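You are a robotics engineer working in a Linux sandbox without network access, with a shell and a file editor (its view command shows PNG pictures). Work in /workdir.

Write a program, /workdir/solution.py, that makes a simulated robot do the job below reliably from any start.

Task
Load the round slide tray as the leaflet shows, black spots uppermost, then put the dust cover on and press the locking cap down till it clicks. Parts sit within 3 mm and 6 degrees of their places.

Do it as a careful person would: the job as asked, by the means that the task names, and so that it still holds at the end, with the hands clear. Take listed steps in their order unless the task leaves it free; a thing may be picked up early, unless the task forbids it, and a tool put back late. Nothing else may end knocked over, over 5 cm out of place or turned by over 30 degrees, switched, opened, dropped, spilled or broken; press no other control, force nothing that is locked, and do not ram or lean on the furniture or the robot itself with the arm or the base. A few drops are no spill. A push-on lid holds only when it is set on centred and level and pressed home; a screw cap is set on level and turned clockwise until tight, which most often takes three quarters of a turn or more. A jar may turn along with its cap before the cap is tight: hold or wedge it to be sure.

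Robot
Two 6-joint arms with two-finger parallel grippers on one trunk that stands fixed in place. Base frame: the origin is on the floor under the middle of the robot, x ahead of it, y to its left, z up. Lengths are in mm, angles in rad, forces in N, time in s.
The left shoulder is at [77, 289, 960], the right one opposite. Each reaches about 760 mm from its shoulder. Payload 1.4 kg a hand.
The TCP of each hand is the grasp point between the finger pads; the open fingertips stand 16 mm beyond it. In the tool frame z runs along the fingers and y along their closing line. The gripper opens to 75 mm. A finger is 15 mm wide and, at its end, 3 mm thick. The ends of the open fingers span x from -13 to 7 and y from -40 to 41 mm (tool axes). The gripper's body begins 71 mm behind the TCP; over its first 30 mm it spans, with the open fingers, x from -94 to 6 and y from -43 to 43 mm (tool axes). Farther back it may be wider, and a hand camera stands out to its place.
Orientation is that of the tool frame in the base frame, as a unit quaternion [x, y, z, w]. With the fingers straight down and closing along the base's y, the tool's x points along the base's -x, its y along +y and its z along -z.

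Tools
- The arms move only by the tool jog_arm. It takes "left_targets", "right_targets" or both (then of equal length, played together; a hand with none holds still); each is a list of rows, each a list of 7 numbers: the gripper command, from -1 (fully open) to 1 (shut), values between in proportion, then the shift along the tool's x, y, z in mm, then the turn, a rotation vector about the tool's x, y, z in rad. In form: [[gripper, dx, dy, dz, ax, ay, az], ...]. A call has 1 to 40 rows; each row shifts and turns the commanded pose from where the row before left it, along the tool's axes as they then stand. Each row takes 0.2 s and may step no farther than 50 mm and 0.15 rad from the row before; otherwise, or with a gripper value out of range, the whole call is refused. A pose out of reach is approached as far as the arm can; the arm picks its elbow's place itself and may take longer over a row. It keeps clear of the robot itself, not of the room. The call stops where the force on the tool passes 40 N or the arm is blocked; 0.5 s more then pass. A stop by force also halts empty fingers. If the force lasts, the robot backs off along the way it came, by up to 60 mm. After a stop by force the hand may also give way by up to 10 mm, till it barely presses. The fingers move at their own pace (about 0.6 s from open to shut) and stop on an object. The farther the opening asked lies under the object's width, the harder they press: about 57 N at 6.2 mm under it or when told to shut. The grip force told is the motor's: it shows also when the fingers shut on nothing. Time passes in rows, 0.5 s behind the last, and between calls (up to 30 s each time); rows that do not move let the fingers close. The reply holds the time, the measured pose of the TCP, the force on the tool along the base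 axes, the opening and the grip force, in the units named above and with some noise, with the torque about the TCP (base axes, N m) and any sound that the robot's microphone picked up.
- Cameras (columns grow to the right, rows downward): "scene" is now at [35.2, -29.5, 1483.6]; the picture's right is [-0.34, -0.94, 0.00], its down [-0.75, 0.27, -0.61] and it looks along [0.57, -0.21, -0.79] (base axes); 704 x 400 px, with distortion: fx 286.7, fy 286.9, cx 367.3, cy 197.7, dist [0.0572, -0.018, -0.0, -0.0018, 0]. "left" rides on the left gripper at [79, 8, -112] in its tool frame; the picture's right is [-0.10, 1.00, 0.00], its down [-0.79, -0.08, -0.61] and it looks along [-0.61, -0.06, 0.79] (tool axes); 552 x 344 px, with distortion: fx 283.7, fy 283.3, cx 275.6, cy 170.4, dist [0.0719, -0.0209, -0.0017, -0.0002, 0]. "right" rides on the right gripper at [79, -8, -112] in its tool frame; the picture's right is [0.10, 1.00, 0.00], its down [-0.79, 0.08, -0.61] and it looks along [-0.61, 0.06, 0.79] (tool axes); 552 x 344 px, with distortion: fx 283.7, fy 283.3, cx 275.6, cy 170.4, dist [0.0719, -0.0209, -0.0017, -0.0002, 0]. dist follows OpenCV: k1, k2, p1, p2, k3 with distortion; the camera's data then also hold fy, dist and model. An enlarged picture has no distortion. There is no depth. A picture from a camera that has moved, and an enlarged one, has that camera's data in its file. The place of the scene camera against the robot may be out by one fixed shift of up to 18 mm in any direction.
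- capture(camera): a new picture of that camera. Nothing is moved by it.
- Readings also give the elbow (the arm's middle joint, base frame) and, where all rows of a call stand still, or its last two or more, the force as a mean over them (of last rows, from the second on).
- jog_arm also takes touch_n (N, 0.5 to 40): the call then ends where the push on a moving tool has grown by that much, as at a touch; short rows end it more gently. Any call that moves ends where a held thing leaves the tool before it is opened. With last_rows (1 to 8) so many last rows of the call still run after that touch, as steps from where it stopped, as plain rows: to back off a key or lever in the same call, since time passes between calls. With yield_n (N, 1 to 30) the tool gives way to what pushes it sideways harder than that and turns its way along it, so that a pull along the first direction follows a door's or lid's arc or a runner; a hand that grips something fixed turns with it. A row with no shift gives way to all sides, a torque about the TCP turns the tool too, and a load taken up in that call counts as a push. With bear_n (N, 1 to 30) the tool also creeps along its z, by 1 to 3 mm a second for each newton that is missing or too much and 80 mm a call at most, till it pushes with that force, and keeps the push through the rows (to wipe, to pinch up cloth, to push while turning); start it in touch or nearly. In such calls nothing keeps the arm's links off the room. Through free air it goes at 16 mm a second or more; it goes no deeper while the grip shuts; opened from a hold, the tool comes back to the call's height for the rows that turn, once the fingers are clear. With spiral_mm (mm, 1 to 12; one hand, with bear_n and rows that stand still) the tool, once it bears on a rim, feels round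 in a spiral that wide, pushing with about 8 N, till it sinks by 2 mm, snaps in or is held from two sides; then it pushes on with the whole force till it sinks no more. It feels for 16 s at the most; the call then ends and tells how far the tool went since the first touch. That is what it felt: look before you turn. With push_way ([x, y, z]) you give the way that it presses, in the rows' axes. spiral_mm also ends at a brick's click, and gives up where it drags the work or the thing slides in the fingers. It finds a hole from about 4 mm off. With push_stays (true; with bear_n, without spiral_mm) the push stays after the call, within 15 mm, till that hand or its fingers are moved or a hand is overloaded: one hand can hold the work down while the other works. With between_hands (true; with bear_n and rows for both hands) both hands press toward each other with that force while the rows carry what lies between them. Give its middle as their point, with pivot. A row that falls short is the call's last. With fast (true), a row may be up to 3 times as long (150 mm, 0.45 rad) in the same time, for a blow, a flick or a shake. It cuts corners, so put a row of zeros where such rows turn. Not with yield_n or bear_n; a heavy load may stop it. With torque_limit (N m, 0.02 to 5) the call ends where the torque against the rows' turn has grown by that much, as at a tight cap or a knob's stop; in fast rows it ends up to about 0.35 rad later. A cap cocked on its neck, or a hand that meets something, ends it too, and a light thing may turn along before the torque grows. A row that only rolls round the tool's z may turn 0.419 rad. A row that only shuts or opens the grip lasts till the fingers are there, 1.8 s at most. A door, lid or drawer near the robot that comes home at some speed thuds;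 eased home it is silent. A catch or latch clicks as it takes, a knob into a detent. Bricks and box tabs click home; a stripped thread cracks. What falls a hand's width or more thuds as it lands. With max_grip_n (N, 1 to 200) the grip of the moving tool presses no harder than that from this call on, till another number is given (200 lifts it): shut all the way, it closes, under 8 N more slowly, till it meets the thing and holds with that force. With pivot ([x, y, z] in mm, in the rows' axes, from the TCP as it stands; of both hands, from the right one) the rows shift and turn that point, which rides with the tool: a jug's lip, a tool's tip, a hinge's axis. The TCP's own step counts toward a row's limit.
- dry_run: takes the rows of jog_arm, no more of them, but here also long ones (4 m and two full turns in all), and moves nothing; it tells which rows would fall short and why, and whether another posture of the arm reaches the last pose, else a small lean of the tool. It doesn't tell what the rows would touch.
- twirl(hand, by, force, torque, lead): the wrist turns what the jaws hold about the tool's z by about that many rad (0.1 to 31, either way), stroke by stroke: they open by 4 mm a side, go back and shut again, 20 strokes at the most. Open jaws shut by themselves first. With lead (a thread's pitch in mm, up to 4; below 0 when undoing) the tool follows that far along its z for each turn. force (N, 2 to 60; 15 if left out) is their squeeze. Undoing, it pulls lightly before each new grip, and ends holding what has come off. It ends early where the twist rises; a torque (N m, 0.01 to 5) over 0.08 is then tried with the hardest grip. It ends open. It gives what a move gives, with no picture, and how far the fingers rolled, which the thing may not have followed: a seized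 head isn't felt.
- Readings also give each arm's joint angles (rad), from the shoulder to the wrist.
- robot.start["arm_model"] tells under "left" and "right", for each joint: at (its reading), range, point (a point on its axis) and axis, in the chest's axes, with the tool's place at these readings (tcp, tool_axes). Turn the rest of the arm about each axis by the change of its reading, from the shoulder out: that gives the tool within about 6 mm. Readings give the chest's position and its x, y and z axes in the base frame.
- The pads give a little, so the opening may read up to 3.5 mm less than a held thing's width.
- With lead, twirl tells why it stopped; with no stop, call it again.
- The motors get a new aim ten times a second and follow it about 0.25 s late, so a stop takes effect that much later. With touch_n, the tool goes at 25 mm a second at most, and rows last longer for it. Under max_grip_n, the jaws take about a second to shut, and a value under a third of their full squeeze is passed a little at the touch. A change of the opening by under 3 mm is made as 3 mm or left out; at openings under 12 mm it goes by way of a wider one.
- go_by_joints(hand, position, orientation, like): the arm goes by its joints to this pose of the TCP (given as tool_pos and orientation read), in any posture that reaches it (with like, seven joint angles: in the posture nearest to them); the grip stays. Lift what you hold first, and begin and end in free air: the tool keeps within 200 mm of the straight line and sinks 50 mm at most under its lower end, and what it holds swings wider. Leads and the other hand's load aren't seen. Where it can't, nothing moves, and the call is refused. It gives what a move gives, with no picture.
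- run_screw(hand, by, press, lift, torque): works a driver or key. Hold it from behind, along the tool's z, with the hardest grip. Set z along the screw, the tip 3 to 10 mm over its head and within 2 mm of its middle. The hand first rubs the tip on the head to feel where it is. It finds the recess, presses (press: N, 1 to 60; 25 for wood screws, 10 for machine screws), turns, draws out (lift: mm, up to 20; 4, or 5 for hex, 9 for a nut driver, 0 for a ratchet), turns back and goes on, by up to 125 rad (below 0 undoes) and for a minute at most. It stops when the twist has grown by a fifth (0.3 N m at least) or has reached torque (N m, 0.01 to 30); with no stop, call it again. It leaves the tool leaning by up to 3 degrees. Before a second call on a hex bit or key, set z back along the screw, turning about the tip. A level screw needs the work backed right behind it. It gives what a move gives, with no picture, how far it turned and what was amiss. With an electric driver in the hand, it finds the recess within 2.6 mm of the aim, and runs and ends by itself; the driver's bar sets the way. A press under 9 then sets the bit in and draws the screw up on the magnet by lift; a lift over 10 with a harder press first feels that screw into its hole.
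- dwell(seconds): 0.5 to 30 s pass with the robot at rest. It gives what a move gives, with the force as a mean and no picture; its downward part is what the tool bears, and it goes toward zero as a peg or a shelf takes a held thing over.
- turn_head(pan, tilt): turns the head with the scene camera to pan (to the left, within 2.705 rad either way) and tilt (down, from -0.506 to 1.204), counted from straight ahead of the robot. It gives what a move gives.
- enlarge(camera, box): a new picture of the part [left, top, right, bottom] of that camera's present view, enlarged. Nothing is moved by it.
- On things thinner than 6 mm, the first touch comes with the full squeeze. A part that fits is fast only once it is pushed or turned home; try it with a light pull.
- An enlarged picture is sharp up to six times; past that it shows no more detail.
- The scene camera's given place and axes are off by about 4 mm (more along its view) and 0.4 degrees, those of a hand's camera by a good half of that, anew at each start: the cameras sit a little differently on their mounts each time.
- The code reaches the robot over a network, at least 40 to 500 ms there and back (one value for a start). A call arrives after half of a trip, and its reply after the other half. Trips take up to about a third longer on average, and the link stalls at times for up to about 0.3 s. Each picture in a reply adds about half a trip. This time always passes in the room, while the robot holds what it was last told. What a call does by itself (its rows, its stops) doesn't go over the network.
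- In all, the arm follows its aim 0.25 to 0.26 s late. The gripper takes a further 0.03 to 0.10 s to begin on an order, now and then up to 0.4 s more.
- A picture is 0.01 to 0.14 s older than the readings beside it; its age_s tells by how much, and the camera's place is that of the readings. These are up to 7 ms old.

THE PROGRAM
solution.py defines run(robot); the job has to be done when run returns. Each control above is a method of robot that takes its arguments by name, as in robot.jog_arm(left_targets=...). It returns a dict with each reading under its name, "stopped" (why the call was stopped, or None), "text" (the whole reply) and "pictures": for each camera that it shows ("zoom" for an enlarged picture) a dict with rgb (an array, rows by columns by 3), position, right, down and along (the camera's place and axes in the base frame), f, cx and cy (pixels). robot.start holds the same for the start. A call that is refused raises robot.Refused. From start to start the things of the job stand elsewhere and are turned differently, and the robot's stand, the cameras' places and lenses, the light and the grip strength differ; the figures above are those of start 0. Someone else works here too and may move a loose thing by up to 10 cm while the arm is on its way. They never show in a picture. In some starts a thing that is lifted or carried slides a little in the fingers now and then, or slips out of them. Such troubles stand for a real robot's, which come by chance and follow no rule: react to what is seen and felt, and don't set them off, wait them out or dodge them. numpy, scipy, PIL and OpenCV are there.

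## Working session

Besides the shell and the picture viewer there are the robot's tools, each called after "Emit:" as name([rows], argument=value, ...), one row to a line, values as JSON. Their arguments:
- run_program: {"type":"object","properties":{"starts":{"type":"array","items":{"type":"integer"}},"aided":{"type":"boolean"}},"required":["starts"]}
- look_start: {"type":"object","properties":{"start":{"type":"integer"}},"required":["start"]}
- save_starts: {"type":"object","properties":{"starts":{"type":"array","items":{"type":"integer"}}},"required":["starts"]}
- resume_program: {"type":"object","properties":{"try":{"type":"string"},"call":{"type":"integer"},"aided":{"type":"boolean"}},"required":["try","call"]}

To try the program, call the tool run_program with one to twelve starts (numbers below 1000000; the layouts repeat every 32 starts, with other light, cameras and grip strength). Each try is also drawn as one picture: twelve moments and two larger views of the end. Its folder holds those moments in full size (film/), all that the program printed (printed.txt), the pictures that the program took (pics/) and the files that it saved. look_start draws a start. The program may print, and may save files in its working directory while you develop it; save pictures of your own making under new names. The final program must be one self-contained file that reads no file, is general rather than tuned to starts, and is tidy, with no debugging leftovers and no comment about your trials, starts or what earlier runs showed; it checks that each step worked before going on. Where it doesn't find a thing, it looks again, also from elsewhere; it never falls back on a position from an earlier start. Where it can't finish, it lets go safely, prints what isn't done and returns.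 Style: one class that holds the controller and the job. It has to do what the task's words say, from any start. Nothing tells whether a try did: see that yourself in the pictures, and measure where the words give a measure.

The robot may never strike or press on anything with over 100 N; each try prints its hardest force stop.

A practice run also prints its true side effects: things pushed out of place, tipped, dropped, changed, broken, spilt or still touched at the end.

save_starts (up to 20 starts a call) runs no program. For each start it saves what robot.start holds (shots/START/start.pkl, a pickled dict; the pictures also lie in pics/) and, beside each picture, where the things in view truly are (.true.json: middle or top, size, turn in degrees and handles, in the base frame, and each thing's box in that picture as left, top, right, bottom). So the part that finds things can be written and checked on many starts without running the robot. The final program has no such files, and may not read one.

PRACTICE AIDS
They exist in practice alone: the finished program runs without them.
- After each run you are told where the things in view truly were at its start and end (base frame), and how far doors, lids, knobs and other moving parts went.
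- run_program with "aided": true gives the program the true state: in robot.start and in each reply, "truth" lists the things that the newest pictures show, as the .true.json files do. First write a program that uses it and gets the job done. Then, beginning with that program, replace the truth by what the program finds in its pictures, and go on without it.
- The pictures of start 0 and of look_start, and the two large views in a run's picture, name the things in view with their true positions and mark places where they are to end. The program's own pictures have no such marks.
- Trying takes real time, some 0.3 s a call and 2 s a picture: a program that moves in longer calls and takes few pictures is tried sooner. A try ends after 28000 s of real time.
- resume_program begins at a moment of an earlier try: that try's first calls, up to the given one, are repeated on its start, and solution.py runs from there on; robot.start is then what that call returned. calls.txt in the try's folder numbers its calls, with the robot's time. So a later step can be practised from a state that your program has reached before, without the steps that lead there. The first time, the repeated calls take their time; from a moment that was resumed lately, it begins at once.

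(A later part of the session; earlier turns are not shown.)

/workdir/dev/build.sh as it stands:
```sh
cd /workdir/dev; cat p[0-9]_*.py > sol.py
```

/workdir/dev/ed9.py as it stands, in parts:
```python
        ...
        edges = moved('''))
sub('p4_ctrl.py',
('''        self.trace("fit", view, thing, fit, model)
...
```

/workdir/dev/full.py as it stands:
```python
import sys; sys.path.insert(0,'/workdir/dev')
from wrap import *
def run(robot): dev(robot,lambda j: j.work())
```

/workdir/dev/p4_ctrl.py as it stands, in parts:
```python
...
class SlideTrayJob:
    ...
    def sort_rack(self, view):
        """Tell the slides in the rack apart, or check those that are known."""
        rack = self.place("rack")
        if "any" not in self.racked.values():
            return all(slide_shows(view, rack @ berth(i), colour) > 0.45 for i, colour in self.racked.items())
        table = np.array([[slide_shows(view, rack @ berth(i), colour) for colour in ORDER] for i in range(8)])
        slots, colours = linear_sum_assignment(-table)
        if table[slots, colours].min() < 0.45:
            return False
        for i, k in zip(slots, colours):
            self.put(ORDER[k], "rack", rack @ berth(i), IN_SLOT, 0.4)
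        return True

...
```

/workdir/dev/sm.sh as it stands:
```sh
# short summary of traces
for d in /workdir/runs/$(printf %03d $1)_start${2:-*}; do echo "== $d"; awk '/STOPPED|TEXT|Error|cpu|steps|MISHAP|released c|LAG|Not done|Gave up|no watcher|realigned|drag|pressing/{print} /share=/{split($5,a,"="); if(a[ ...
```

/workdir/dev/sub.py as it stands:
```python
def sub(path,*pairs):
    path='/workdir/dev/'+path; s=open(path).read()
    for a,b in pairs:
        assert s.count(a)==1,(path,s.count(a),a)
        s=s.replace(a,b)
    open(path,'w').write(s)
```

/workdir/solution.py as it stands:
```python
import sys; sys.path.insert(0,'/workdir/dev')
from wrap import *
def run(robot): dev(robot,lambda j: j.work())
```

```bash
cd /workdir/dev && python3 - <<'E'
from sub import sub
sub('p4_ctrl.py',("table[slots, colours].min() < 0.45","table[slots, colours].min() < 0.55"))
E
sh build.sh && cp full.py ../solution.py && cat p5_job.py
```

```text
    def withdraw(self):
        """Get clear after a mishap: a hand without a load opens, and a low hand rises."""
        for hand in HANDS:
            if self.spot(hand)[2] < TABLE + 135:
                if not self.held(hand):
                    self.grip(hand, min(self.now[hand + "_width"] + 10, 75))
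                self.move(hand, raised(self.place(hand), 65))

    # ------------------------------------------------------------ holding things

    def close_on(self, hand, thing, grasp, width, within):
        """Go along the fingers to a grasp and shut them; breaks off unless they meet about this width."""
        self.settle(hand, grasp, within, (22, 8), back=-grasp[:3, 2])
        arrived = np.linalg.norm(apply(self.place(hand), PINCH) - apply(grasp, PINCH)) < max(within) + 3.5
        read = self.grip(hand, 0) if arrived else 0.0
        self.trace("gripped", thing, read)
        if not max(width - 5, 0.8) < read < 1.1 * width + 2.5:
            self.astray.add(thing if self.carrier[thing] == "table" else self.carrier[thing])
            raise InterruptedError(f"the {hand} hand missed the {name_of(thing)}")

    def carrying(self, thing, pose):
        """The pose of the tool that brings a held thing to this pose."""
        return pose @ inverse(self.place(thing)) @ self.place(self.carrier[thing])

    def bring(self, thing, pose, within, gaps, point):
        """Lower a held thing till this point of it is within tolerances of where the pose has it."""
        goal = self.carrying(thing, pose)
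        self.settle(self.carrier[thing], goal, within, gaps, apply(inverse(goal) @ pose, point))

    def watch(self, hand, *things):
        """Measure things with the free hand's camera, as nearly along the working hand's closing line as it can."""
        other, point = OTHER[hand], self.spot(things[-1])
        swing = np.clip(wrap(2 * (heading(self.place(hand)[:3, 1]) - self.bearing(other, point))) / 2, -0.6, 0.6)
        for distance in (400, 470, 540):
            pose = self.viewpoint(other, point, distance, swing, 25 * DEG, self.place(hand))
            if pose is not None:
                crowded = hand_gap(self.place(other), self.place(hand)) < 85
                if crowded or np.linalg.norm(self.spot(other) - pose[:3, 3]) > 45:
                    self.reach(other, pose)
                self.look(other, *things)
                return
        self.trace("no watcher")

    def lead_in(self, thing, base, target, mouth, point, within):
        """Carry a held thing over its target pose on a base, and lower it there.

        At the height mouth over the target, this point of the thing is about to enter its slot or
        meet the pin. A thing that has begun to enter is pushed a little harder. One that is held up
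        is lifted and aimed again: against the way it slid, or else to and fro along its x.
        """
        hand, shift = self.carrier[thing], np.zeros(2)

        def over(height, shift=(0, 0)):
            return self.place(base) @ target @ frame([*shift, height])

        def miss(height):
            return apply(inverse(over(height)) @ self.place(thing), point) - point

        self.reach(hand, self.carrying(thing, over(mouth + 60)))
        self.check(hand, base, thing)
        for attempt in range(8):
            if attempt % 2 == 0:
                self.bring(thing, over(mouth + 16), (9, 9, 9), (12,), point)
                self.watch(hand, base, thing)
                self.check(hand, base, thing)
            self.bring(thing, over(mouth + 5, shift), (*within, 4.0), (5,), point)
            for depth in (13, 28):
                self.move(hand, self.carrying(thing, over(mouth - depth, shift)), pace=5)
                self.trace("entered", depth, shift, miss(mouth - 13))
                if not -6 < miss(mouth)[2] < -2.3:
                    break
            if miss(mouth)[2] < -6:
                self.bring(thing, over(-0.5), (3, 3, 1.5 if thing in ORDER else 4), (), point)
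                self.check(hand, base)
                self.trace("down", miss(0))
                if np.all(np.abs(miss(0)) < (7, 5, 9)):
                    return
                raise InterruptedError(f"the {name_of(thing)} did not go into its place")
            slid = miss(mouth)[:2] - shift
            shift = np.clip(shift / 2 - 0.4 * slid, -1.5, 1.5)
            if np.linalg.norm(slid) < 2:
                shift[0] = (-1) ** (attempt + 1) * min(1.2 + 0.4 * attempt, 3)
            self.move(hand, self.carrying(thing, over(mouth + 25)))
        raise InterruptedError(f"the {name_of(thing)} is held up over its place")

    def release(self, thing, base, target):
        """Let go of a thing and back off; breaks off the step unless a camera then sees it there."""
        hand, things = self.carrier[thing], [thing] if base == "table" else [base, thing]
        self.stand(thing, base, target)
        self.grip(hand, 13 if thing in ORDER else WIDTHS[thing] + 26)
        self.move(hand, backed(self.place(hand), 55))
        self.look(hand, *things)
        self.watch(hand, *things)
        self.trace("released", thing, step_of(inverse(self.place(base) @ target) @ self.place(thing)) * [1, 1, 1, 57, 57, 57])
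        if thing in self.astray:
            self.astray.update(things)
            raise InterruptedError(f"the {name_of(thing)} is not seen in its place")

    def put_back(self, hand):
        """Return what a hand holds, if anything, to where it was taken from."""
        thing = self.held(hand)
        if thing is None:
            return
        base, target = self.origin[thing]
        if thing in ORDER:
            if (self.place(base) @ target)[:3, 1] @ self.place(thing)[:3, 1] < 0:
                target = target @ upright(0 * Z, math.pi)
            mouth = RIM_TOP - SLOT_FLOOR if base == "tray" else RACK_TOP - RACK_FLOOR
            self.lead_in(thing, base, target, mouth, -Z * SLIDE / 2, (1.0, 0.7))
        else:
            self.reach(hand, self.carrying(thing, raised(self.place(base) @ target, 65)))
            self.bring(thing, self.place(base) @ target, (4, 4, 2), (20,), 0 * Z)
        self.release(thing, base, target)

    # ------------------------------------------------------------ sliding things about

    def handle(self, thing):
        """What a thing is held by: a covered tray by its cover."""
        return "cover" if self.carrier["cover"] == thing else thing

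    def plan_draw(self, thing, ways):
        """A hand, its flat grasp on a thing, the width there, and the first of these ways that is free; or None."""
        handle, gap = self.handle(thing), corners(thing)[-1, 0] + (30 if thing == "cap" else 12)
        ways = [way for way in ways if self.room(self.spot(thing) + np.outer([0.6, 1], way), thing).min() > gap]
        grips = itertools.product(self.nearest(thing), FLAT_GRIPS[handle], (0, 15, -15, 30, -30)) if ways else ()
        for hand, (tilt, hold, short, bend), swing in grips:
            azimuth = self.bearing(hand, self.spot(thing)) + swing * DEG
            grasp = taking(self.spot(handle) - short * radial(np.array(azimuth)) + Z * hold, azimuth, tilt * DEG)
            if self.reachable(hand, grasp, backed(grasp, 70), bend=bend, low=True):
                for way in ways:
                    if self.reachable(hand, frame(way + 4 * Z) @ grasp, low=True, but=thing):
                        return hand, grasp, WIDTHS[handle] - short / 2, way
        return None

    def draw(self, thing, ways, hand):
        """Slide a thing over the table along one of these ways, if after a close look this hand can."""
        handle = self.handle(thing)
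        self.park(OTHER[hand])
        self.grip(hand, WIDTHS[handle] + 26)
        self.inspect(hand, thing, 0, 40 * DEG)
        plan = self.plan_draw(thing, ways)
        if plan and plan[0] == hand:
            grasp, width, way = plan[1:]
            self.trace("drag", hand, thing, math.acos(-grasp[2, 2]) / DEG, width, way)
            self.reach(hand, backed(grasp, 70))
            self.close_on(hand, handle, grasp, width, (6 if handle == "cover" else 2.5, 2, 2))
            self.astray.add(thing)
            pull = gone = 0 * way
            for _ in range(2):
                pull = pull + way - gone
                self.move(hand, frame(pull + 4 * Z) @ grasp, pace=6)
                gone = (self.spot(hand) - grasp[:3, 3]) * [1, 1, 0]
                self.trace("gone", gone, self.now[hand + "_wrist_force"])
            self.move(hand, frame(gone) @ grasp)
            self.grip(hand, WIDTHS[handle] + 26)
            self.move(hand, frame(gone + 60 * Z) @ grasp)
            self.find(thing)

    def helpful_draws(self, plan):
        """Short ways, over what is surely free table, by which to slide a thing so that a plan can be made."""
        things = [thing for thing in ("tray", "cap", "cover") if self.carrier[thing] == "table"]
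        table = np.max([COMPASS @ self.spot(name) + 0.8 * corners(name)[-1, 0] for name in things + ["rack"]], axis=0)
        for length, thing, side in itertools.product((35, 65), things, COMPASS[::2]):
            bounds = np.minimum(table, self.ground + 10 - corners(thing)[-1, 0])
            way = length * side
            draw = np.all(COMPASS @ (self.spot(thing) + way) < bounds) and self.plan_draw(thing, [way])
            rest, self.rest[thing] = self.rest[thing], frame(way) @ self.rest[thing]
            helps = draw and plan()
            self.rest[thing] = rest
            if helps:
                yield thing, [way], draw[0]

    def make_way(self, plan):
        """What a plan gives, if need be after the tray, the cap or the cover has been slid aside; or None."""
        for _ in range(3):
            found = plan()
            draw = None if found else next(self.helpful_draws(plan), None)
            if draw is None:
                return found
            self.draw(*draw)
        return plan()

    def draw_near(self, thing):
        """While a thing on the table lies at the end of the reach, slide it nearer."""
        for _ in range(3):
            hand = self.nearest(thing)[0]
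            if self.carrier[thing] != "table" or self.distance(hand, thing) < FAR:
                return
            ways = [-length * radial(np.array(self.bearing(hand, self.spot(thing)) + swing * DEG))
                    for length in (110, 80, 50) for swing in (0, 15, -15, 30, -30, 45, -45)]
            plan = self.make_way(lambda: self.plan_draw(thing, ways))
            if not plan:
                return
            self.draw(thing, ways, plan[0])

    # ------------------------------------------------------------ the tray

    def survey(self):
        """Learn the arms' errors from views of the tray, which must stay put meanwhile, and find all parts."""
        self.forget()
        before = self.find("tray")
        for hand in HANDS:
            for swing, tilt in ((0, 15), (40, 20), (-40, 30)):
                self.inspect(hand, "tray", swing * DEG, tilt * DEG)
            self.park(hand)
        if np.linalg.norm(self.find("tray") - before) > 8:
            raise InterruptedError("the tray was moved")
        for thing in ("rack", "cover", "cap"):
            self.find(thing)

    def pin_arc(self, hand, stroke, tilt):
        """The poses of a tool that turns the tray by its pin."""
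        point, swings = self.spot("tray") + Z * HOLDS["tray"], np.linspace(-stroke / 2, stroke / 2, 9)
        return [taking(point, self.bearing(hand, point) + swing, tilt) for swing in swings]

    def plan_turn(self, angle):
        """The hand, stroke and tilt for as much of this turn as an arm can make with a well bent elbow."""
        for most, bend in ((1.7, 1.0), (1.1, 1.0), (0.6, 1.0), (0.6, 0.7)):
            for tilt in np.arange(15, 66, 10) * DEG:
                for hand in self.nearest("tray"):
                    poses = self.pin_arc(hand, np.clip(angle, -most, most), tilt)
                    if self.reachable(hand, *poses[::2], backed(poses[0], 80), backed(poses[-1], 60), bend=bend):
                        return hand, np.clip(angle, -most, most), tilt
        raise RuntimeError("no arm can turn the tray")

    def turn_tray(self, angle):
        """Lift the tray a little by its pin and turn it on its place, by as much of this angle as one stroke allows."""
        hand, stroke, tilt = self.plan_turn(angle)
        self.trace("turn", hand, stroke / DEG, tilt / DEG)
        self.park(OTHER[hand])
        self.grip(hand, 40)
        self.reach(hand, backed(self.pin_arc(hand, stroke, tilt)[0], 80))
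        self.check(hand, "tray")
        poses = self.pin_arc(hand, stroke, tilt)
        self.close_on(hand, "tray", poses[0], WIDTHS["tray"], (2, 2, 2.5))
        before, lead = self.place(hand), self.lead[hand]
        last = frame(np.clip(self.home["tray"] - self.spot("tray"), -15, 15)) @ poses[-1]
        self.astray.add("tray")
        self.lead[hand] = lead + np.r_[7 * radial(np.array(self.bearing(hand, before[:3, 3]))) + 15 * Z, 0, 0, 0]
        self.settle(hand, raised(poses[0], 5), (4, 4, 2.5), (), twist=0.1)
        heave = self.lead[hand] - lead
        self.move(hand, *(raised(pose, 5) for pose in poses[1:]), pace=30)
        self.settle(hand, raised(last, 5), (3, 3, 4), (), twist=0.1)
        self.trace("rise", apply(self.place(hand), PINCH) - apply(before, PINCH))
        self.move(hand, raised(last, -4), pace=6)
        self.lead[hand] = self.lead[hand] - heave
        self.move(hand, last)
        self.trace("rise", apply(self.place(hand), PINCH) - apply(before, PINCH))
        self.put("tray", "table", self.place(hand) @ inverse(before) @ self.place("tray"), ON_TABLE, 0.4)
        self.astray.discard("tray")
        self.grip(hand, 40)
        self.move(hand, backed(self.place(hand), 60))
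        self.inspect(hand, "tray", stroke / 2)

    # ------------------------------------------------------------ the slides

    def facings(self, hand, tilt, bend):
        """The swings, from the line of the arm, at which it can set a slide into the tray."""
        tray, swings = self.spot("tray"), []
        for swing in np.arange(-40, 41, 10) * DEG:
            azimuth = self.bearing(hand, tray) + swing
            pose = taking(apply(upright(tray, azimuth + math.pi) @ seat(0), SLIDE_HOLD), azimuth, tilt)
            if self.reachable(hand, pose, raised(pose, 90), bend=bend):
                swings.append(swing)
        return swings

    def slide_grasp(self, hand, slide, tilt):
        """The tool's pose at a slide that stands with this pose, pointing along it and away from the arm."""
        bearing = self.bearing(hand, slide[:3, 3])
        return taking(apply(slide, SLIDE_HOLD), bearing + wrap(2 * (heading(slide[:3, 0]) - bearing)) / 2, tilt)

    def can_pinch(self, hand, slide, tilt, bend):
        grasp = self.slide_grasp(hand, slide, tilt)
        return self.reachable(hand, grasp, backed(grasp, 55), raised(grasp, 70), bend=bend)

    def turn_for(self, hand, slot, swings):
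        """By how much the tray must be turned for this slot to face the hand at one of these swings."""
        swing = wrap(heading((self.place("tray") @ seat(slot))[:3, 0]) - self.bearing(hand, self.spot("tray")))
        return 0.0 if np.abs(np.array(swings) - swing).min() < 0.09 else wrap(swings[-1 - (len(swings) > 2)] - swing)

    def plan_slide(self, slot, slide):
        """How best to load a slide that has this pose: the hand, its tilt, the turn the tray needs first, no relay."""
        ways = []
        for bend, least, steepest in ((0.8, 4, 55), (0.55, 3, 60), (0.45, 1, 65)):
            for hand, tilt in itertools.product(HANDS, np.arange(10, steepest + 1, 5) * DEG):
                swings = self.facings(hand, tilt, bend) if self.can_pinch(hand, slide, tilt, bend) else []
                if len(swings) >= least:
                    angle = self.turn_for(hand, slot, swings)
                    askew = abs(wrap(2 * (heading(slide[:3, 0]) - self.bearing(hand, slide[:3, 3])))) / 2
                    cost = abs(tilt - 25 * DEG) + 0.3 * askew - 0.04 * len(swings) + 0.15 * bool(angle)
                    ways.append((cost, hand, tilt, angle, None))
            if ways:
                return min(ways)[1:]
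        return None

    def plan_relay(self, slot):
        """How to move a slide to a free slot of the rack, to be loaded from there: hand, tilt, no turn, that slot."""
        for index in sorted(set(range(8)) - set(self.racked), key=lambda index: abs(index - 3.5)):
            slides = self.place(ORDER[slot]), self.place("rack") @ berth(index)
            for tilt, hand in itertools.product(np.r_[25:66:5, 20:-21:-5] * DEG, HANDS):
                if all(self.can_pinch(hand, slide, tilt, 0.45) for slide in slides):
                    if self.plan_slide(slot, slides[1]):
                        return hand, tilt, 0.0, index
                    break
        return None

    def pick_slide(self, hand, colour, tilt):
        """Pinch a standing slide near its top and lift it out."""
        base = self.carrier[colour]
        self.park(OTHER[hand])
        self.grip(hand, 24 if base == "rack" else 14)
        self.reach(hand, backed(self.slide_grasp(hand, self.place(colour), tilt), 55))
        self.check(hand, base, colour)
        grasp = self.slide_grasp(hand, self.place(colour), tilt)
        self.close_on(hand, colour, grasp, SLIDE_THICK, (2.0, 1.0, 2.0))
        self.check(hand, base)
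        tool = self.place(hand)
        local = inverse(tool) @ self.place(colour)
        if np.linalg.norm(apply(local, SLIDE_HOLD) - PINCH) > 9:
            raise InterruptedError(f"the {hand} hand is not where the {colour} slide is")
        up = unit(local[:3, 2] * [1, 0, 1])
        self.origin[colour] = base, self.rest[colour]
        pinched = frame(local[:3, 3] * [1, 0, 1], np.c_[np.cross(Y, up), Y, up])
        self.put(colour, hand, tool @ pinched, IN_PINCH, 0.3, SLIDE_HOLD)
        self.move(hand, raised(grasp, 25), raised(grasp, 70))

    def insert_slide(self, slot):
        """Lower the held slide into its slot, a little toward the outer wall; put it back if the slot faces away."""
        colour = ORDER[slot]
        hand, goal = self.carrier[colour], self.carrying(colour, self.place("tray") @ seat(slot))
        swing = wrap(heading(goal[:3, 1]) - math.pi / 2 - self.bearing(hand, self.spot("tray")))
        if abs(swing) > 55 * DEG or not all(self.in_range(hand, raised(goal, rise), 0.03, 0.35) for rise in (0, 90)):
            return self.put_back(hand)
        self.lead_in(colour, "tray", seat(slot) @ frame(-0.4 * X), RIM_TOP - SLOT_FLOOR, -Z * SLIDE / 2, (1.0, 0.7))
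        self.release(colour, "tray", seat(slot))

    def seated(self, slot):
        if slot not in self.loaded or ORDER[slot] in self.astray:
            return False
        miss = inverse(self.place("tray") @ seat(slot)) @ self.place(ORDER[slot])
        return np.linalg.norm(miss[:3, 3]) < 2.5 and miss[2, 2] > math.cos(5 * DEG)

    def load(self, slot):
        """Do what this slot's slide needs next, until it is seen to sit in it."""
        colour = ORDER[slot]
        for _ in range(12):
            if self.seated(slot):
                return
            if self.carrier[colour] in HANDS:
                self.insert_slide(slot)
                continue
            self.draw_near("tray")
            plan = self.make_way(lambda: self.plan_slide(slot, self.place(colour)) or self.plan_relay(slot))
            if not plan:
                raise RuntimeError(f"no arm can take the {colour} slide to the tray")
            hand, tilt, angle, relay = plan
            self.trace("plan", colour, hand, tilt / DEG, angle / DEG, relay)
            if angle:
                self.turn_tray(angle)
                continue
            self.pick_slide(hand, colour, tilt)
            if relay is not None:
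                self.origin[colour] = "rack", berth(relay)
                self.put_back(hand)
        raise RuntimeError(f"the {colour} slide could not be seated")

    # ------------------------------------------------------------ the cover and the cap

    def round_grasp(self, hand, thing, spot, tilt, bend, opening=0.0):
        """The least swung pose at which the tool can hold a round thing that stands at this spot, or None."""
        point = spot + Z * HOLDS[thing]
        for swing in sorted(np.arange(-90, 91, 15) * DEG, key=abs):
            pose = taking(point, self.bearing(hand, point) + swing, tilt)
            fingers = apply(pose, [(x, side * (opening / 2 + 6), 8) for x in (0, -20) for side in (1, -1)])
            if (not opening or self.room(fingers, thing).min() > 10) and self.reachable(
                    hand, pose, backed(pose, 50), raised(pose, 70), bend=bend):
                return pose
        return None

    def plan_round(self, thing):
        """The hand and tilt that best suit taking a round thing to the pin, or None."""
        for bend in (0.8, 0.55):
            for tilt in sorted(np.arange(-45, 56, 5) * DEG, key=lambda tilt: abs(tilt - 16 * DEG)):
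                for hand in self.nearest(thing):
                    if max(self.distance(hand, thing), self.distance(hand, "tray")) < 760 and all(
                            self.round_grasp(hand, thing, spot, tilt, bend, opening) is not None for spot, opening in
                            ((self.spot(thing), WIDTHS[thing] + 20), (self.spot("tray") + Z * ON_TRAY[thing], 0))):
                        return hand, tilt
        return None

    def way_out(self, thing, spot, gap):
        """The shortest level way that takes a round thing this far from the robot's plate, best over free ground."""
        ways, radius = np.vstack([length * COMPASS for length in range(0, 200, 10)]), corners(thing)[-1, 0]
        ways = ways[np.linalg.norm(from_plate(spot + ways)[:, :2], axis=1) > gap]
        free = np.minimum(self.room(spot + ways, thing) - 5, (self.ground - (spot + ways) @ COMPASS.T).min(1))
        return ways[np.argmin(np.linalg.norm(ways, axis=1) + 3 * np.maximum(radius - free, 0) * ways.any(1))]

    def draw_out(self):
        """While the cover's knob is too near the robot's plate, slide the cover out with the fingertips on its top."""
        for _ in range(4):
            hand, spot = self.nearest("cover")[0], self.spot("cover")
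            if self.carrier["cover"] != "table" or np.linalg.norm(from_plate(spot)[:2]) > 42:
                return
            way = self.way_out("cover", spot, 58)
            sides = COMPASS[np.argsort(-COMPASS @ way)]
            poses = (self.round_grasp(hand, "cover", spot + 75 * side, 0.0, 0.55) for side in sides)
            pose = next((pose for pose in poses if pose is not None), None)
            if pose is None:
                return
            self.trace("draw out", hand, way)
            self.park(OTHER[hand])
            self.grip(hand, 0)
            self.reach(hand, raised(pose, 50))
            self.check(hand, "cover")
            self.settle(hand, pose, (3, 3, 2), (12,))
            self.astray.add("cover")
            self.move(hand, raised(pose, -11), frame(way + 20 * unit(way)) @ raised(pose, -11), pace=6)
            self.move(hand, raised(self.place(hand), 70))
            self.find("cover")

    def pick_round(self, hand, thing, tilt):
        """Grip the cover by its knob or the cap by its sides, and lift it clear of the robot."""
        hold, width = HOLDS[thing], WIDTHS[thing]
        self.park(OTHER[hand])
        self.grip(hand, width + 20)
        azimuth = heading(self.round_grasp(hand, thing, self.spot(thing), tilt, 0.55, width + 20)[:3, 1]) - math.pi / 2
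        self.inspect(hand, thing, wrap(azimuth - self.bearing(hand, self.spot(thing))), tilt, 230)
        grasp = taking(self.spot(thing) + Z * hold, azimuth, tilt)
        if not self.reachable(hand, grasp, slack=0.05, bend=0.45):
            raise InterruptedError(f"the {thing} must be taken in another way")
        self.reach(hand, backed(grasp, 50))
        self.check(hand, thing)
        grasp = taking(self.spot(thing) + Z * hold, azimuth, tilt)
        self.close_on(hand, thing, grasp, width, (1.5, 1.5, 1.5))
        pose = self.place(thing)
        pose = pose @ upright(0 * Z, azimuth - heading(pose[:3, 0]))
        self.origin[thing] = self.carrier[thing], inverse(self.place(self.carrier[thing])) @ pose
        aside = apply(inverse(self.place(hand)), apply(pose, Z * hold))[1]
        self.put(thing, hand, frame(-aside * self.place(hand)[:3, 1]) @ pose, IN_GRIP, 0.4, Z * hold)
        way = self.way_out(thing, pose[:3, 3], corners(thing)[-1, 0] + 15)
        if way.any():
            self.settle(hand, raised(grasp, 25), (5, 5, 3), (), twist=0.1)
            self.move(hand, frame(way) @ raised(grasp, 25), pace=8)
        self.move(hand, frame(way) @ raised(grasp, 65))

    def set_on_pin(self, thing, mouth):
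        """Take the cover or the cap, unless it is in a hand already, and lower it over the pin; gives its target."""
        if self.carrier[thing] not in HANDS:
            self.draw_near("tray")
            self.draw_near(thing)
            plan = self.make_way(lambda: self.plan_round(thing))
            if not plan:
                raise RuntimeError(f"no arm can take the {thing} to the tray")
            self.trace("plan", thing, plan[0], plan[1] / DEG)
            self.pick_round(plan[0], thing, plan[1])
        hand, spot = self.carrier[thing], self.spot("tray") + Z * ON_TRAY[thing]
        tool = self.place(hand)
        tilt = math.atan2(-tool[2, 0], -tool[2, 2])
        goal = self.round_grasp(hand, thing, spot, tilt, 0.4)
        if goal is None:
            self.put_back(hand)
            raise InterruptedError(f"the {hand} arm can't take the {thing} to the tray")
        yaw = heading(self.place(thing)[:3, 0]) + heading(goal[:3, 1]) - heading(tool[:3, 1])
        target = inverse(self.place("tray")) @ upright(spot, yaw)
        self.lead_in(thing, "tray", target, mouth - ON_TRAY[thing], Z * 10, (1.0, 1.0))
        return target

    def on_tray(self, thing):
        """Whether the cover or the cap is seen to sit level, centred and right down on the tray."""
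        if self.carrier.get(thing) != "tray" or thing in self.astray:
            return False
        pose = inverse(self.place("tray")) @ self.place(thing)
        return np.linalg.norm(pose[:3, 3] - Z * ON_TRAY[thing]) < 4.5 and pose[2, 2] > math.cos(4 * DEG)

    def fit_cover(self):
        if not self.on_tray("cover"):
            self.draw_out()
            self.release("cover", "tray", self.set_on_pin("cover", PIN_TOP - 16))
        if not self.on_tray("cover"):
            raise InterruptedError("the cover does not sit right")

    def lock_cap(self):
        """Set the cap on the pin and press it ever harder, until it clicks."""
        if self.clicked and self.carrier["cap"] == "tray":
            return
        self.clicked = False
        target = self.set_on_pin("cap", PIN_TOP)
        hand = self.carrier["cap"]
        for depth in range(12, 100, 12):
            if self.clicked or self.now[hand + "_wrist_force"][2] > 30:
                break
            self.move(hand, self.carrying("cap", raised(self.place("tray") @ target, -depth)))
            self.trace("press", depth, self.now[hand + "_wrist_force"], self.spot("cap") - apply(self.place("tray"), target[:3, 3]))
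        self.move(hand, self.carrying("cap", raised(self.place("tray") @ target, 1)))
        if not self.clicked:
            raise InterruptedError("the cap did not click")
        self.release("cap", "tray", target)

    # ------------------------------------------------------------ the job

    def persist(self, step, *details):
        """Do a step; after a mishap get clear, find what has gone astray and go on from there."""
        for attempt in range(8):
            try:
                if attempt:
                    self.withdraw()
                for thing in [thing for thing in THINGS if thing in self.astray and step != self.survey]:
                    self.find(thing)
                return step(*details)
            except InterruptedError as mishap:
                self.trace("MISHAP", mishap)
                print(f"Mishap: {mishap}.")
        raise RuntimeError("too many mishaps")

    def let_go(self):
        """Leave off safely: put back what is held, as far as that works, and take the hands away."""
        for hand in HANDS:
            try:
                self.astray.clear()
                self.persist(self.put_back, hand)
                self.withdraw()
                self.park(hand)
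            except (RuntimeError, InterruptedError, self.robot.Refused) as trouble:
                print(f"The {hand} hand could not get clear: {trouble}.")

    def undone(self):
        steps = [f"loading the {colour} slide" for slot, colour in enumerate(ORDER) if not self.seated(slot)]
        steps += [] if self.on_tray("cover") else ["putting the cover on"]
        return steps + ([] if self.clicked and self.on_tray("cap") else ["locking the cap"])

    def work(self):
        try:
            self.persist(self.survey)
            for slot in range(len(ORDER)):
                self.persist(self.load, slot)
            self.persist(self.fit_cover)
            self.persist(self.lock_cap)
        except (RuntimeError, self.robot.Refused) as trouble:
            self.trace("MISHAP", "GAVE UP", trouble)
            print(f"Gave up: {trouble}.")
        undone = self.undone()
        self.let_go()
        print("Not done: " + ", ".join(undone) + "." if undone else "The tray is loaded, covered and locked.")


def run(robot):
    SlideTrayJob(robot).work()
```

Emit:
run_program(starts=[54,86,160,163,168,171,174,182])

```text
start 54: the program ran to its end; ended at 587 s after 375 calls; force stops 0; side effects: none; picture: runs/052_start54/film.png
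truly, at the start (base frame, mm): round slide tray middle [484.0, -143.0, 784.0], turned -157.0 degrees; blue slide middle [562.0, 110.0, 771.0], turned -81.0 degrees; yellow slide middle [546.0, 217.0, 771.0], turned -81.0 degrees; red slide middle [573.0, 39.0, 771.0], turned -81.0 degrees; white slide middle [535.0, 288.0, 771.0], turned -81.0 degrees; green slide middle [551.0, 181.0, 771.0], turned -81.0 degrees; orange slide middle [567.0, 75.0, 771.0], turned -81.0 degrees; purple slide middle [540.0, 253.0, 771.0], turned -81.0 degrees; pink slide middle [556.0, 146.0, 771.0], turned -81.0 degrees; dust cover middle [491.0, -481.0, 757.0], turned -109.0 degrees; locking cap middle [550.0, -289.0, 750.0], turned 94.0 degrees; black divider middle [445.0, 580.0, 756.0], turned -90.0 degrees; front cover middle [535.0, 580.0, 756.0], turned -90.0 degrees; yellow ticket pad middle [448.0, 750.0, 758.0], turned -90.0 degrees; ribbed board middle [535.0, 665.0, 747.0], turned -90.0 degrees; blue ticket pad middle [622.0, 580.0, 758.0], turned -90.0 degrees
truly, at the end (base frame, mm): round slide tray middle [482.0, -143.0, 784.0], turned 92.0 degrees; blue slide middle [538.0, -141.0, 771.0], turned 92.0 degrees; yellow slide middle [532.0, -170.0, 771.0], turned 61.0 degrees; red slide middle [512.0, -191.0, 771.0], turned 31.0 degrees; white slide middle [484.0, -200.0, 771.0], turned 2.0 degrees; green slide middle [455.0, -193.0, 771.0], turned -28.0 degrees; orange slide middle [433.0, -173.0, 771.0], turned -58.0 degrees; purple slide middle [425.0, -144.0, 771.0], turned -88.0 degrees; pink slide middle [432.0, -115.0, 771.0], turned -119.0 degrees; dust cover middle [483.0, -143.0, 799.0], turned -65.0 degrees; locking cap middle [482.0, -143.0, 827.0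], turned 114.0 degrees; black divider middle [445.0, 580.0, 756.0], turned -90.0 degrees

start 86: the program ran to its end; ended at 609 s after 379 calls; force stops 0; side effects: none; picture: runs/052_start86/film.png
truly, at the start (base frame, mm): round slide tray middle [484.0, -143.0, 784.0], turned -157.0 degrees; blue slide middle [562.0, 110.0, 771.0], turned -81.0 degrees; yellow slide middle [546.0, 217.0, 771.0], turned -81.0 degrees; red slide middle [573.0, 39.0, 771.0], turned -81.0 degrees; white slide middle [535.0, 288.0, 771.0], turned -81.0 degrees; green slide middle [551.0, 181.0, 771.0], turned -81.0 degrees; orange slide middle [567.0, 75.0, 771.0], turned -81.0 degrees; purple slide middle [540.0, 253.0, 771.0], turned -81.0 degrees; pink slide middle [556.0, 146.0, 771.0], turned -81.0 degrees; dust cover middle [491.0, -481.0, 757.0], turned -109.0 degrees; locking cap middle [550.0, -289.0, 750.0], turned 94.0 degrees; black divider middle [445.0, 580.0, 756.0], turned -90.0 degrees; front cover middle [535.0, 580.0, 756.0], turned -90.0 degrees; yellow ticket pad middle [448.0, 750.0, 758.0], turned -90.0 degrees; ribbed board middle [535.0, 665.0, 747.0], turned -90.0 degrees; blue ticket pad middle [622.0, 580.0, 758.0], turned -90.0 degrees
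truly, at the end (base frame, mm): round slide tray middle [480.0, -140.0, 784.0], turned 94.0 degrees; blue slide middle [537.0, -137.0, 771.0], turned 94.0 degrees; yellow slide middle [532.0, -166.0, 771.0], turned 64.0 degrees; red slide middle [511.0, -187.0, 771.0], turned 34.0 degrees; white slide middle [484.0, -197.0, 771.0], turned 4.0 degrees; green slide middle [455.0, -191.0, 771.0], turned -26.0 degrees; orange slide middle [433.0, -171.0, 771.0], turned -56.0 degrees; purple slide middle [424.0, -143.0, 771.0], turned -86.0 degrees; pink slide middle [429.0, -114.0, 771.0], turned -117.0 degrees; dust cover middle [480.0, -139.0, 799.0], turned -65.0 degrees; locking cap middle [480.0, -140.0, 827.0], turned 114.0 degrees; black divider middle [445.0, 580.0, 756.0], turned -90.0 degrees

start 160: the program ran to its end; ended at 719 s after 452 calls; force stops 0; side effects: none; picture: runs/052_start160/film.png
truly, at the start (base frame, mm): round slide tray middle [635.0, -96.0, 784.0], turned -56.0 degrees; blue slide middle [429.0, 7.0, 771.0], turned -60.0 degrees; yellow slide middle [375.0, 101.0, 771.0], turned -60.0 degrees; red slide middle [465.0, -55.0, 771.0], turned -60.0 degrees; white slide middle [339.0, 163.0, 771.0], turned -60.0 degrees; green slide middle [393.0, 69.0, 771.0], turned -60.0 degrees; orange slide middle [447.0, -24.0, 771.0], turned -60.0 degrees; purple slide middle [357.0, 132.0, 771.0], turned -60.0 degrees; pink slide middle [411.0, 38.0, 771.0], turned -60.0 degrees; dust cover middle [799.0, -282.0, 757.0], turned 28.0 degrees; locking cap middle [533.0, -191.0, 750.0], turned 95.0 degrees; slide sorter middle [402.0, 54.0, 751.0], turned -60.0 degrees; slide leaflet middle [570.0, 330.0, 873.0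], turned -51.0 degrees; front cover middle [145.0, 470.0, 756.0], turned -45.0 degrees
truly, at the end (base frame, mm): round slide tray middle [629.0, -104.0, 784.0], turned 139.0 degrees; blue slide middle [667.0, -61.0, 771.0], turned 139.0 degrees; yellow slide middle [683.0, -85.0, 771.0], turned 109.0 degrees; red slide middle [684.0, -115.0, 771.0], turned 79.0 degrees; white slide middle [672.0, -141.0, 771.0], turned 49.0 degrees; green slide middle [647.0, -158.0, 771.0], turned 19.0 degrees; orange slide middle [618.0, -160.0, 771.0], turned -11.0 degrees; purple slide middle [592.0, -148.0, 771.0], turned -41.0 degrees; pink slide middle [575.0, -122.0, 771.0], turned -71.0 degrees; dust cover middle [629.0, -104.0, 799.0], turned 43.0 degrees; locking cap middle [629.0, -104.0, 827.0], turned 100.0 degrees; blue ticket pad middle [206.0, 532.0, 758.0], turned -45.0 degrees; front cover middle [145.0, 470.0, 756.0], turned -45.0 degrees; ribbed board middle [85.0, 530.0, 747.0], turned -45.0 degrees; box leaflet middle [220.0, 750.0, 873.0], turned 135.0 degrees

start 163: the program ran to its end; ended at 634 s after 396 calls; force stops 0; side effects: none; picture: runs/052_start163/film.png
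truly, at the start (base frame, mm): round slide tray middle [466.0, -107.0, 784.0], turned 4.0 degrees; blue slide middle [512.0, 143.0, 771.0], turned -89.0 degrees; yellow slide middle [510.0, 251.0, 771.0], turned -89.0 degrees; red slide middle [514.0, 71.0, 771.0], turned -89.0 degrees; white slide middle [508.0, 323.0, 771.0], turned -89.0 degrees; green slide middle [511.0, 215.0, 771.0], turned -89.0 degrees; orange slide middle [513.0, 107.0, 771.0], turned -89.0 degrees; purple slide middle [509.0, 287.0, 771.0], turned -89.0 degrees; pink slide middle [512.0, 179.0, 771.0], turned -89.0 degrees; dust cover middle [447.0, -388.0, 757.0], turned 17.0 degrees; locking cap middle [320.0, -184.0, 750.0], turned -154.0 degrees; black divider middle [394.0, 630.0, 756.0], turned -90.0 degrees; front cover middle [485.0, 630.0, 756.0], turned -90.0 degrees; slide sorter middle [511.0, 197.0, 751.0], turned -89.0 degrees; ribbed board middle [485.0, 715.0, 747.0], turned -90.0 degrees; yellow ticket pad middle [398.0, 800.0, 758.0], turned -90.0 degrees
truly, at the end (base frame, mm): round slide tray middle [530.0, -115.0, 784.0], turned 57.0 degrees; blue slide middle [577.0, -146.0, 771.0], turned 57.0 degrees; yellow slide middle [555.0, -166.0, 771.0], turned 26.0 degrees; red slide middle [526.0, -171.0, 771.0], turned -4.0 degrees; white slide middle [499.0, -163.0, 771.0], turned -33.0 degrees; green slide middle [479.0, -141.0, 771.0], turned -63.0 degrees; orange slide middle [473.0, -111.0, 771.0], turned -93.0 degrees; purple slide middle [482.0, -84.0, 771.0], turned -124.0 degrees; pink slide middle [505.0, -64.0, 771.0], turned -154.0 degrees; dust cover middle [530.0, -115.0, 799.0], turned 52.0 degrees; locking cap middle [530.0, -115.0, 827.0],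 turned -156.0 degrees; black divider middle [394.0, 630.0, 756.0], turned -90.0 degrees; front cover middle [485.0, 630.0, 756.0], turned -90.0 degrees

start 168: the program ran to its end; ended at 683 s after 362 calls; force stops 0; side effects: none; picture: runs/052_start168/film.png
truly, at the start (base frame, mm): round slide tray middle [481.0, -162.0, 784.0], turned -115.0 degrees; blue slide middle [516.0, 85.0, 771.0], turned -64.0 degrees; yellow slide middle [469.0, 182.0, 771.0], turned -64.0 degrees; red slide middle [547.0, 20.0, 771.0], turned -64.0 degrees; white slide middle [438.0, 247.0, 771.0], turned -64.0 degrees; green slide middle [485.0, 149.0, 771.0], turned -64.0 degrees; orange slide middle [531.0, 52.0, 771.0], turned -64.0 degrees; purple slide middle [454.0, 214.0, 771.0], turned -64.0 degrees; pink slide middle [500.0, 117.0, 771.0], turned -64.0 degrees; dust cover middle [483.0, -491.0, 757.0], turned -124.0 degrees; locking cap middle [630.0, -49.0, 750.0], turned -180.0 degrees; black divider middle [445.0, 630.0, 756.0], turned -90.0 degrees; slide sorter middle [492.0, 133.0, 751.0], turned -64.0 degrees; front cover middle [535.0, 630.0, 756.0], turned -90.0 degrees
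truly, at the end (base frame, mm): round slide tray middle [481.0, -158.0, 784.0], turned 167.0 degrees; blue slide middle [494.0, -103.0, 771.0], turned 167.0 degrees; yellow slide middle [520.0, -116.0, 771.0], turned 137.0 degrees; red slide middle [535.0, -142.0, 771.0], turned 107.0 degrees; white slide middle [537.0, -172.0, 771.0], turned 77.0 degrees; green slide middle [522.0, -198.0, 771.0], turned 47.0 degrees; orange slide middle [497.0, -212.0, 771.0], turned 17.0 degrees; purple slide middle [468.0, -213.0, 771.0], turned -13.0 degrees; pink slide middle [442.0, -201.0, 771.0], turned -43.0 degrees; dust cover middle [481.0, -159.0, 799.0], turned -80.0 degrees; locking cap middle [481.0, -158.0, 827.0], turned -155.0 degrees; black divider middle [445.0, 630.0, 756.0], turned -90.0 degrees

start 171: the program ran to its end; ended at 617 s after 397 calls; force stops 0; side effects: none; picture: runs/052_start171/film.png
truly, at the start (base frame, mm): round slide tray middle [547.0, -133.0, 784.0], turned 90.0 degrees; blue slide middle [571.0, 175.0, 771.0], turned -91.0 degrees; yellow slide middle [573.0, 283.0, 771.0], turned -91.0 degrees; red slide middle [570.0, 103.0, 771.0], turned -91.0 degrees; white slide middle [575.0, 355.0, 771.0], turned -91.0 degrees; green slide middle [573.0, 247.0, 771.0], turned -91.0 degrees; orange slide middle [570.0, 139.0, 771.0], turned -91.0 degrees; purple slide middle [574.0, 319.0, 771.0], turned -91.0 degrees; pink slide middle [572.0, 211.0, 771.0], turned -91.0 degrees; dust cover middle [532.0, -352.0, 757.0], turned -90.0 degrees; locking cap middle [396.0, -307.0, 750.0], turned -176.0 degrees; black divider middle [444.0, 630.0, 756.0], turned -90.0 degrees; front cover middle [535.0,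 630.0, 756.0], turned -90.0 degrees; yellow ticket pad middle [448.0, 800.0, 758.0], turned -90.0 degrees; ribbed board middle [535.0, 715.0, 747.0], turned -90.0 degrees
truly, at the end (base frame, mm): round slide tray middle [541.0, -136.0, 784.0], turned 67.0 degrees; blue slide middle [594.0, -158.0, 771.0], turned 67.0 degrees; yellow slide middle [575.0, -181.0, 771.0], turned 37.0 degrees; red slide middle [548.0, -192.0, 771.0], turned 7.0 degrees; white slide middle [519.0, -189.0, 771.0], turned -23.0 degrees; green slide middle [496.0, -170.0, 771.0], turned -53.0 degrees; orange slide middle [485.0, -143.0, 771.0], turned -83.0 degrees; purple slide middle [488.0, -113.0, 771.0], turned -113.0 degrees; pink slide middle [507.0, -91.0, 771.0], turned -143.0 degrees; dust cover middle [541.0, -135.0, 799.0], turned -65.0 degrees; locking cap middle [541.0, -136.0, 827.0], turned -156.0 degrees; black divider middle [444.0, 630.0, 756.0], turned -90.0 degrees

start 174: the program ran to its end; ended at 731 s after 382 calls; force stops 0; side effects: none; picture: runs/052_start174/film.png
truly, at the start (base frame, mm): round slide tray middle [471.0, -101.0, 784.0], turned 129.0 degrees; blue slide middle [475.0, 228.0, 771.0], turned -119.0 degrees; yellow slide middle [527.0, 322.0, 771.0], turned -119.0 degrees; red slide middle [440.0, 164.0, 771.0], turned -119.0 degrees; white slide middle [561.0, 385.0, 771.0], turned -119.0 degrees; green slide middle [509.0, 291.0, 771.0], turned -119.0 degrees; orange slide middle [457.0, 196.0, 771.0], turned -119.0 degrees; purple slide middle [544.0, 354.0, 771.0], turned -119.0 degrees; pink slide middle [492.0, 259.0, 771.0], turned -119.0 degrees; dust cover middle [484.0, -376.0, 757.0], turned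 50.0 degrees; locking cap middle [316.0, -304.0, 750.0], turned 169.0 degrees; black divider middle [394.0, 680.0, 756.0], turned -90.0 degrees; front cover middle [485.0, 680.0, 756.0], turned -90.0 degrees
truly, at the end (base frame, mm): round slide tray middle [468.0, -103.0, 784.0], turned 36.0 degrees; blue slide middle [501.0, -150.0, 771.0], turned 36.0 degrees; yellow slide middle [473.0, -159.0, 771.0], turned 5.0 degrees; red slide middle [444.0, -154.0, 771.0], turned -25.0 degrees; white slide middle [422.0, -136.0, 771.0], turned -54.0 degrees; green slide middle [412.0, -109.0, 771.0], turned -85.0 degrees; orange slide middle [416.0, -80.0, 771.0], turned -114.0 degrees; purple slide middle [436.0, -57.0, 771.0], turned -144.0 degrees; pink slide middle [463.0, -46.0, 771.0], turned -174.0 degrees; dust cover middle [468.0, -103.0, 799.0], turned 86.0 degrees; locking cap middle [468.0, -103.0, 827.0], turned -167.0 degrees; black divider middle [394.0, 680.0, 756.0], turned -90.0 degrees

start 182: the program ran to its end; ended at 599 s after 373 calls; force stops 0; side effects: none; picture: runs/052_start182/film.png
truly, at the start (base frame, mm): round slide tray middle [484.0, -143.0, 784.0], turned -157.0 degrees; blue slide middle [562.0, 110.0, 771.0], turned -81.0 degrees; yellow slide middle [546.0, 217.0, 771.0], turned -81.0 degrees; red slide middle [573.0, 39.0, 771.0], turned -81.0 degrees; white slide middle [535.0, 288.0, 771.0], turned -81.0 degrees; green slide middle [551.0, 181.0, 771.0], turned -81.0 degrees; orange slide middle [567.0, 75.0, 771.0], turned -81.0 degrees; purple slide middle [540.0, 253.0, 771.0], turned -81.0 degrees; pink slide middle [556.0, 146.0, 771.0], turned -81.0 degrees; dust cover middle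 [491.0, -481.0, 757.0], turned -109.0 degrees; locking cap middle [550.0, -289.0, 750.0], turned 94.0 degrees; slide sorter middle [554.0, 164.0, 751.0], turned -81.0 degrees; black divider middle [445.0, 580.0, 756.0], turned -90.0 degrees
truly, at the end (base frame, mm): round slide tray middle [480.0, -144.0, 784.0], turned 94.0 degrees; blue slide middle [536.0, -140.0, 771.0], turned 94.0 degrees; yellow slide middle [530.0, -169.0, 771.0], turned 64.0 degrees; red slide middle [511.0, -191.0, 771.0], turned 34.0 degrees; white slide middle [484.0, -201.0, 771.0], turned 4.0 degrees; green slide middle [455.0, -195.0, 771.0], turned -26.0 degrees; orange slide middle [433.0, -176.0, 771.0], turned -56.0 degrees; purple slide middle [423.0, -148.0, 771.0], turned -86.0 degrees; pink slide middle [428.0, -119.0, 771.0], turned -116.0 degrees; dust cover middle [479.0, -145.0, 799.0], turned -66.0 degrees; locking cap middle [480.0, -144.0, 827.0], turned 114.0 degrees; black divider middle [445.0, 580.0, 756.0], turned -90.0 degrees
```

```bash
cd /workdir && sh dev/sm.sh 052 "" 130 | head -120; for d in runs/052_*; do echo $d; cat $d/printed.txt | tail -5; done
```

```text
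== /workdir/runs/042_start128
== /workdir/runs/042_start137
== /workdir/runs/042_start141
== /workdir/runs/042_start143
runs/052_start160
runs/052_start163
runs/052_start168
runs/052_start171
runs/052_start174
runs/052_start182
runs/052_start54
runs/052_start86awk: fatal: cannot open file `/workdir/runs/042_start128/trace.txt' for reading: No such file or directory
awk: fatal: cannot open file `/workdir/runs/042_start137/trace.txt' for reading: No such file or directory
awk: fatal: cannot open file `/workdir/runs/042_start141/trace.txt' for reading: No such file or directory
awk: fatal: cannot open file `/workdir/runs/042_start143/trace.txt' for reading: No such file or directory
```

```bash
cd /workdir && cat dev/sm.sh; sh dev/sm.sh 52 "" 130 | head -150; ls runs/052_start54 | head; cat dev/full.py
```

```text
# short summary of traces
for d in /workdir/runs/$(printf %03d $1)_start${2:-*}; do echo "== $d"; awk '/STOPPED|TEXT|Error|cpu|steps|MISHAP|released c|LAG|Not done|Gave up|no watcher|realigned|drag|pressing/{print} /share=/{split($5,a,"="); if(a[2]<0.55 && $2!="scene")print} /entered/{split($0,a,"["); n=split(a[4],b," "); if(b[n]+0>7)print}' $d/trace.txt | grep -v "^\[[0-9]\]\|^\[1[01]\]\|heard: snap$" | cut -c1-${3:-170}; done
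== /workdir/runs/052_start160
#41 right tray n=94 share=0.46 [ 3.6 -1.3 -0.7] [-0.1 -0.1 -0.6]
[133] t=213.2 MISHAP the tray is not where it was
[164] t=261.1 entered 13 [0. 0.] [1.5 0.3 8.9]
[193] t=304.4 steps 11
#74 right tray n=69 share=0.45 [-1.5 -4.5 -0.9] [-0.1  0.1 -5. ]
[269] t=421.7 MISHAP the tray is not where it was
[309] t=486.8 realigned right 7.94
[326] t=510.8 steps 11
[356] t=560.8 drag right cover 66.0 40.0 [-105.5  -31.2   -0. ]
   TEXT 380 stopped in row 8 (right hand): the held thing left the tool; the commanded pose is now the measured one
[380] STOPPED stopped in row 8 (right hand): the held thing left the tool; the commanded pose is now the measured one
[380] t=604.8 MISHAP the cover slipped out of the right hand
[401] t=635.8 realigned right 11.43
#110 right cover n=31 share=0.52 [ 1.6 -0.3 -0.7] [-0.4 -0.7 -0. ]
#112 right cover n=30 share=0.49 [-0.5  0.3 -0. ] [-0.1 -0.1  0. ]
[411] t=650.2 entered 13 [0. 0.] [ 0.7 -0.3  8.6]
[418] t=656.2 released cover [-0.3  0.1 -0.3 -0.1  0.  -0. ]
[450] t=707.7 released cap [ 0.1 -0.  -0.7  0.1 -0.  -0. ]
cpu 49.668531598 clock 719.2 calls 452 pics 124
== /workdir/runs/052_start163
[22] t=49.8 MISHAP the tray was moved
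[29] t=53.4 steps 9
[324] t=520.4 entered 13 [0. 0.] [ 7.5  1.5 13.1]
#101 right cover n=26 share=0.48 [-0.5  0.  -0. ] [-0.6  0.  -0. ]
#103 right cover n=24 share=0.44 [-0.7 -0.1  0.4] [-0.2 -0.1 -0. ]
[363] t=575.1 released cover [ 0.3  0.6 -0.1  0.   0.1 -0. ]
[394] t=623.1 released cap [-0.2 -0.  -0.4  0.2  0.   0. ]
cpu 39.776683687 clock 634.4 calls 396 pics 115
== /workdir/runs/052_start168
[330] t=614.9 released cover [-0.2 -0.5  0.1 -0.  -0.1 -0. ]
[360] t=670.9 released cap [ 0.1 -0.1 -0.6 -0.1  0.1 -0. ]
cpu 37.616484283 clock 682.4 calls 362 pics 102
== /workdir/runs/052_start171
[225] t=353.2 entered 13 [0. 0.] [ 1.2 -0.4  9.4]
#90 right cover n=26 share=0.46 [-0.4 -0.3 -0.9] [-0.7  0.2  0. ]
[364] t=559.6 released cover [ 0.2  0.4 -0.   0.1  0.  -0. ]
[395] t=606.1 released cap [-0.1 -0.1 -0.6  0.   0.1  0. ]
cpu 36.896254959 clock 617.2 calls 397 pics 104
== /workdir/runs/052_start174
[349] t=662.5 released cover [ 0.  -0.1  0.1 -0.1  0.2  0. ]
[380] t=718.9 released cap [ 0.1  0.  -0.5  0.2  0.1 -0. ]
cpu 37.637691915 clock 730.9 calls 382 pics 102
== /workdir/runs/052_start182
[340] t=542.8 released cover [-0.6 -0.6 -0.1 -0.1  0.   0. ]
[371] t=587.7 released cap [-0.1 -0.  -0.6  0.2 -0.   0. ]
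cpu 36.259878885999996 clock 598.5 calls 373 pics 102
== /workdir/runs/052_start54
[343] t=534.6 released cover [ 0.6 -0.1  0.2 -0.1  0.1  0. ]
[373] t=577.0 released cap [-0.5 -0.2 -0.5  0.2 -0.1  0. ]
cpu 33.562369861 clock 587.2 calls 375 pics 102
== /workdir/runs/052_start86
[152] t=246.5 entered 13 [0. 0.] [ 1.3 -0.9  8.8]
#88 right cover n=30 share=0.54 [ 1.   0.2 -0.3] [-0.6  0.1 -0. ]
[347] t=553.1 released cover [ 0.4  0.6 -0.2 -0.1 -0.   0. ]
[377] t=598.3 released cap [-0.4 -0.1 -0.6  0.3 -0.2  0. ]
cpu 35.91978519 clock 609.2 calls 379 pics 102
calls.txt
film
film.png
log.pkl
pics
printed.txt
snap_100_slot2.pkl
snap_129_slot3.pkl
snap_156_slot4.pkl
snap_206_slot5.pkl
import sys; sys.path.insert(0,'/workdir/dev')
from wrap import *
def run(robot): dev(robot,lambda j: j.work())
```

```bash
cd /workdir && awk '/^\[35[0-9]\]|^\[3[6-9][0-9]\]|TEXT/' runs/052_start160/trace.txt | grep -v "settle\|surprise" | cut -c1-170 | head -60; grep -l "slipped" runs/*/trace.txt; grep -l "slipped" runs/*/printed.txt
```

```text
[352] t=549.4 released pink [ 0.6  0.1 -0.6 -0.2  0.2  0.2]
[352] t=549.4 MARK cover
[356] t=560.8 drag right cover 66.0 40.0 [-105.5  -31.2   -0. ]
[361] t=570.1 gripped cover 37.7
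[362] t=574.9 gone [-104.7  -28.7   -0. ] [2.8, 0.5, -0.1]
[363] t=576.1 gone [-105.5  -29.9   -0. ] [1.3, 0.8, 0.4]
[366] t=580.6 find cover
[370] t=586.8 plan cover right 45.0
[379] t=602.1 gripped cover 38.8
   TEXT 380 stopped in row 8 (right hand): the held thing left the tool; the commanded pose is now the measured one
[380] STOPPED stopped in row 8 (right hand): the held thing left the tool; the commanded pose is now the measured one
[380] t=604.8 MISHAP the cover slipped out of the right hand
[380] t=604.8 MARK mishap
[385] t=608.7 find cover
[389] t=614.7 MARK cover
[389] t=614.7 plan cover right 40.0
[398] t=629.7 gripped cover 38.4
   TEXT 445 heard: snap
runs/041_start99/trace.txt
runs/052_start160/trace.txt
```

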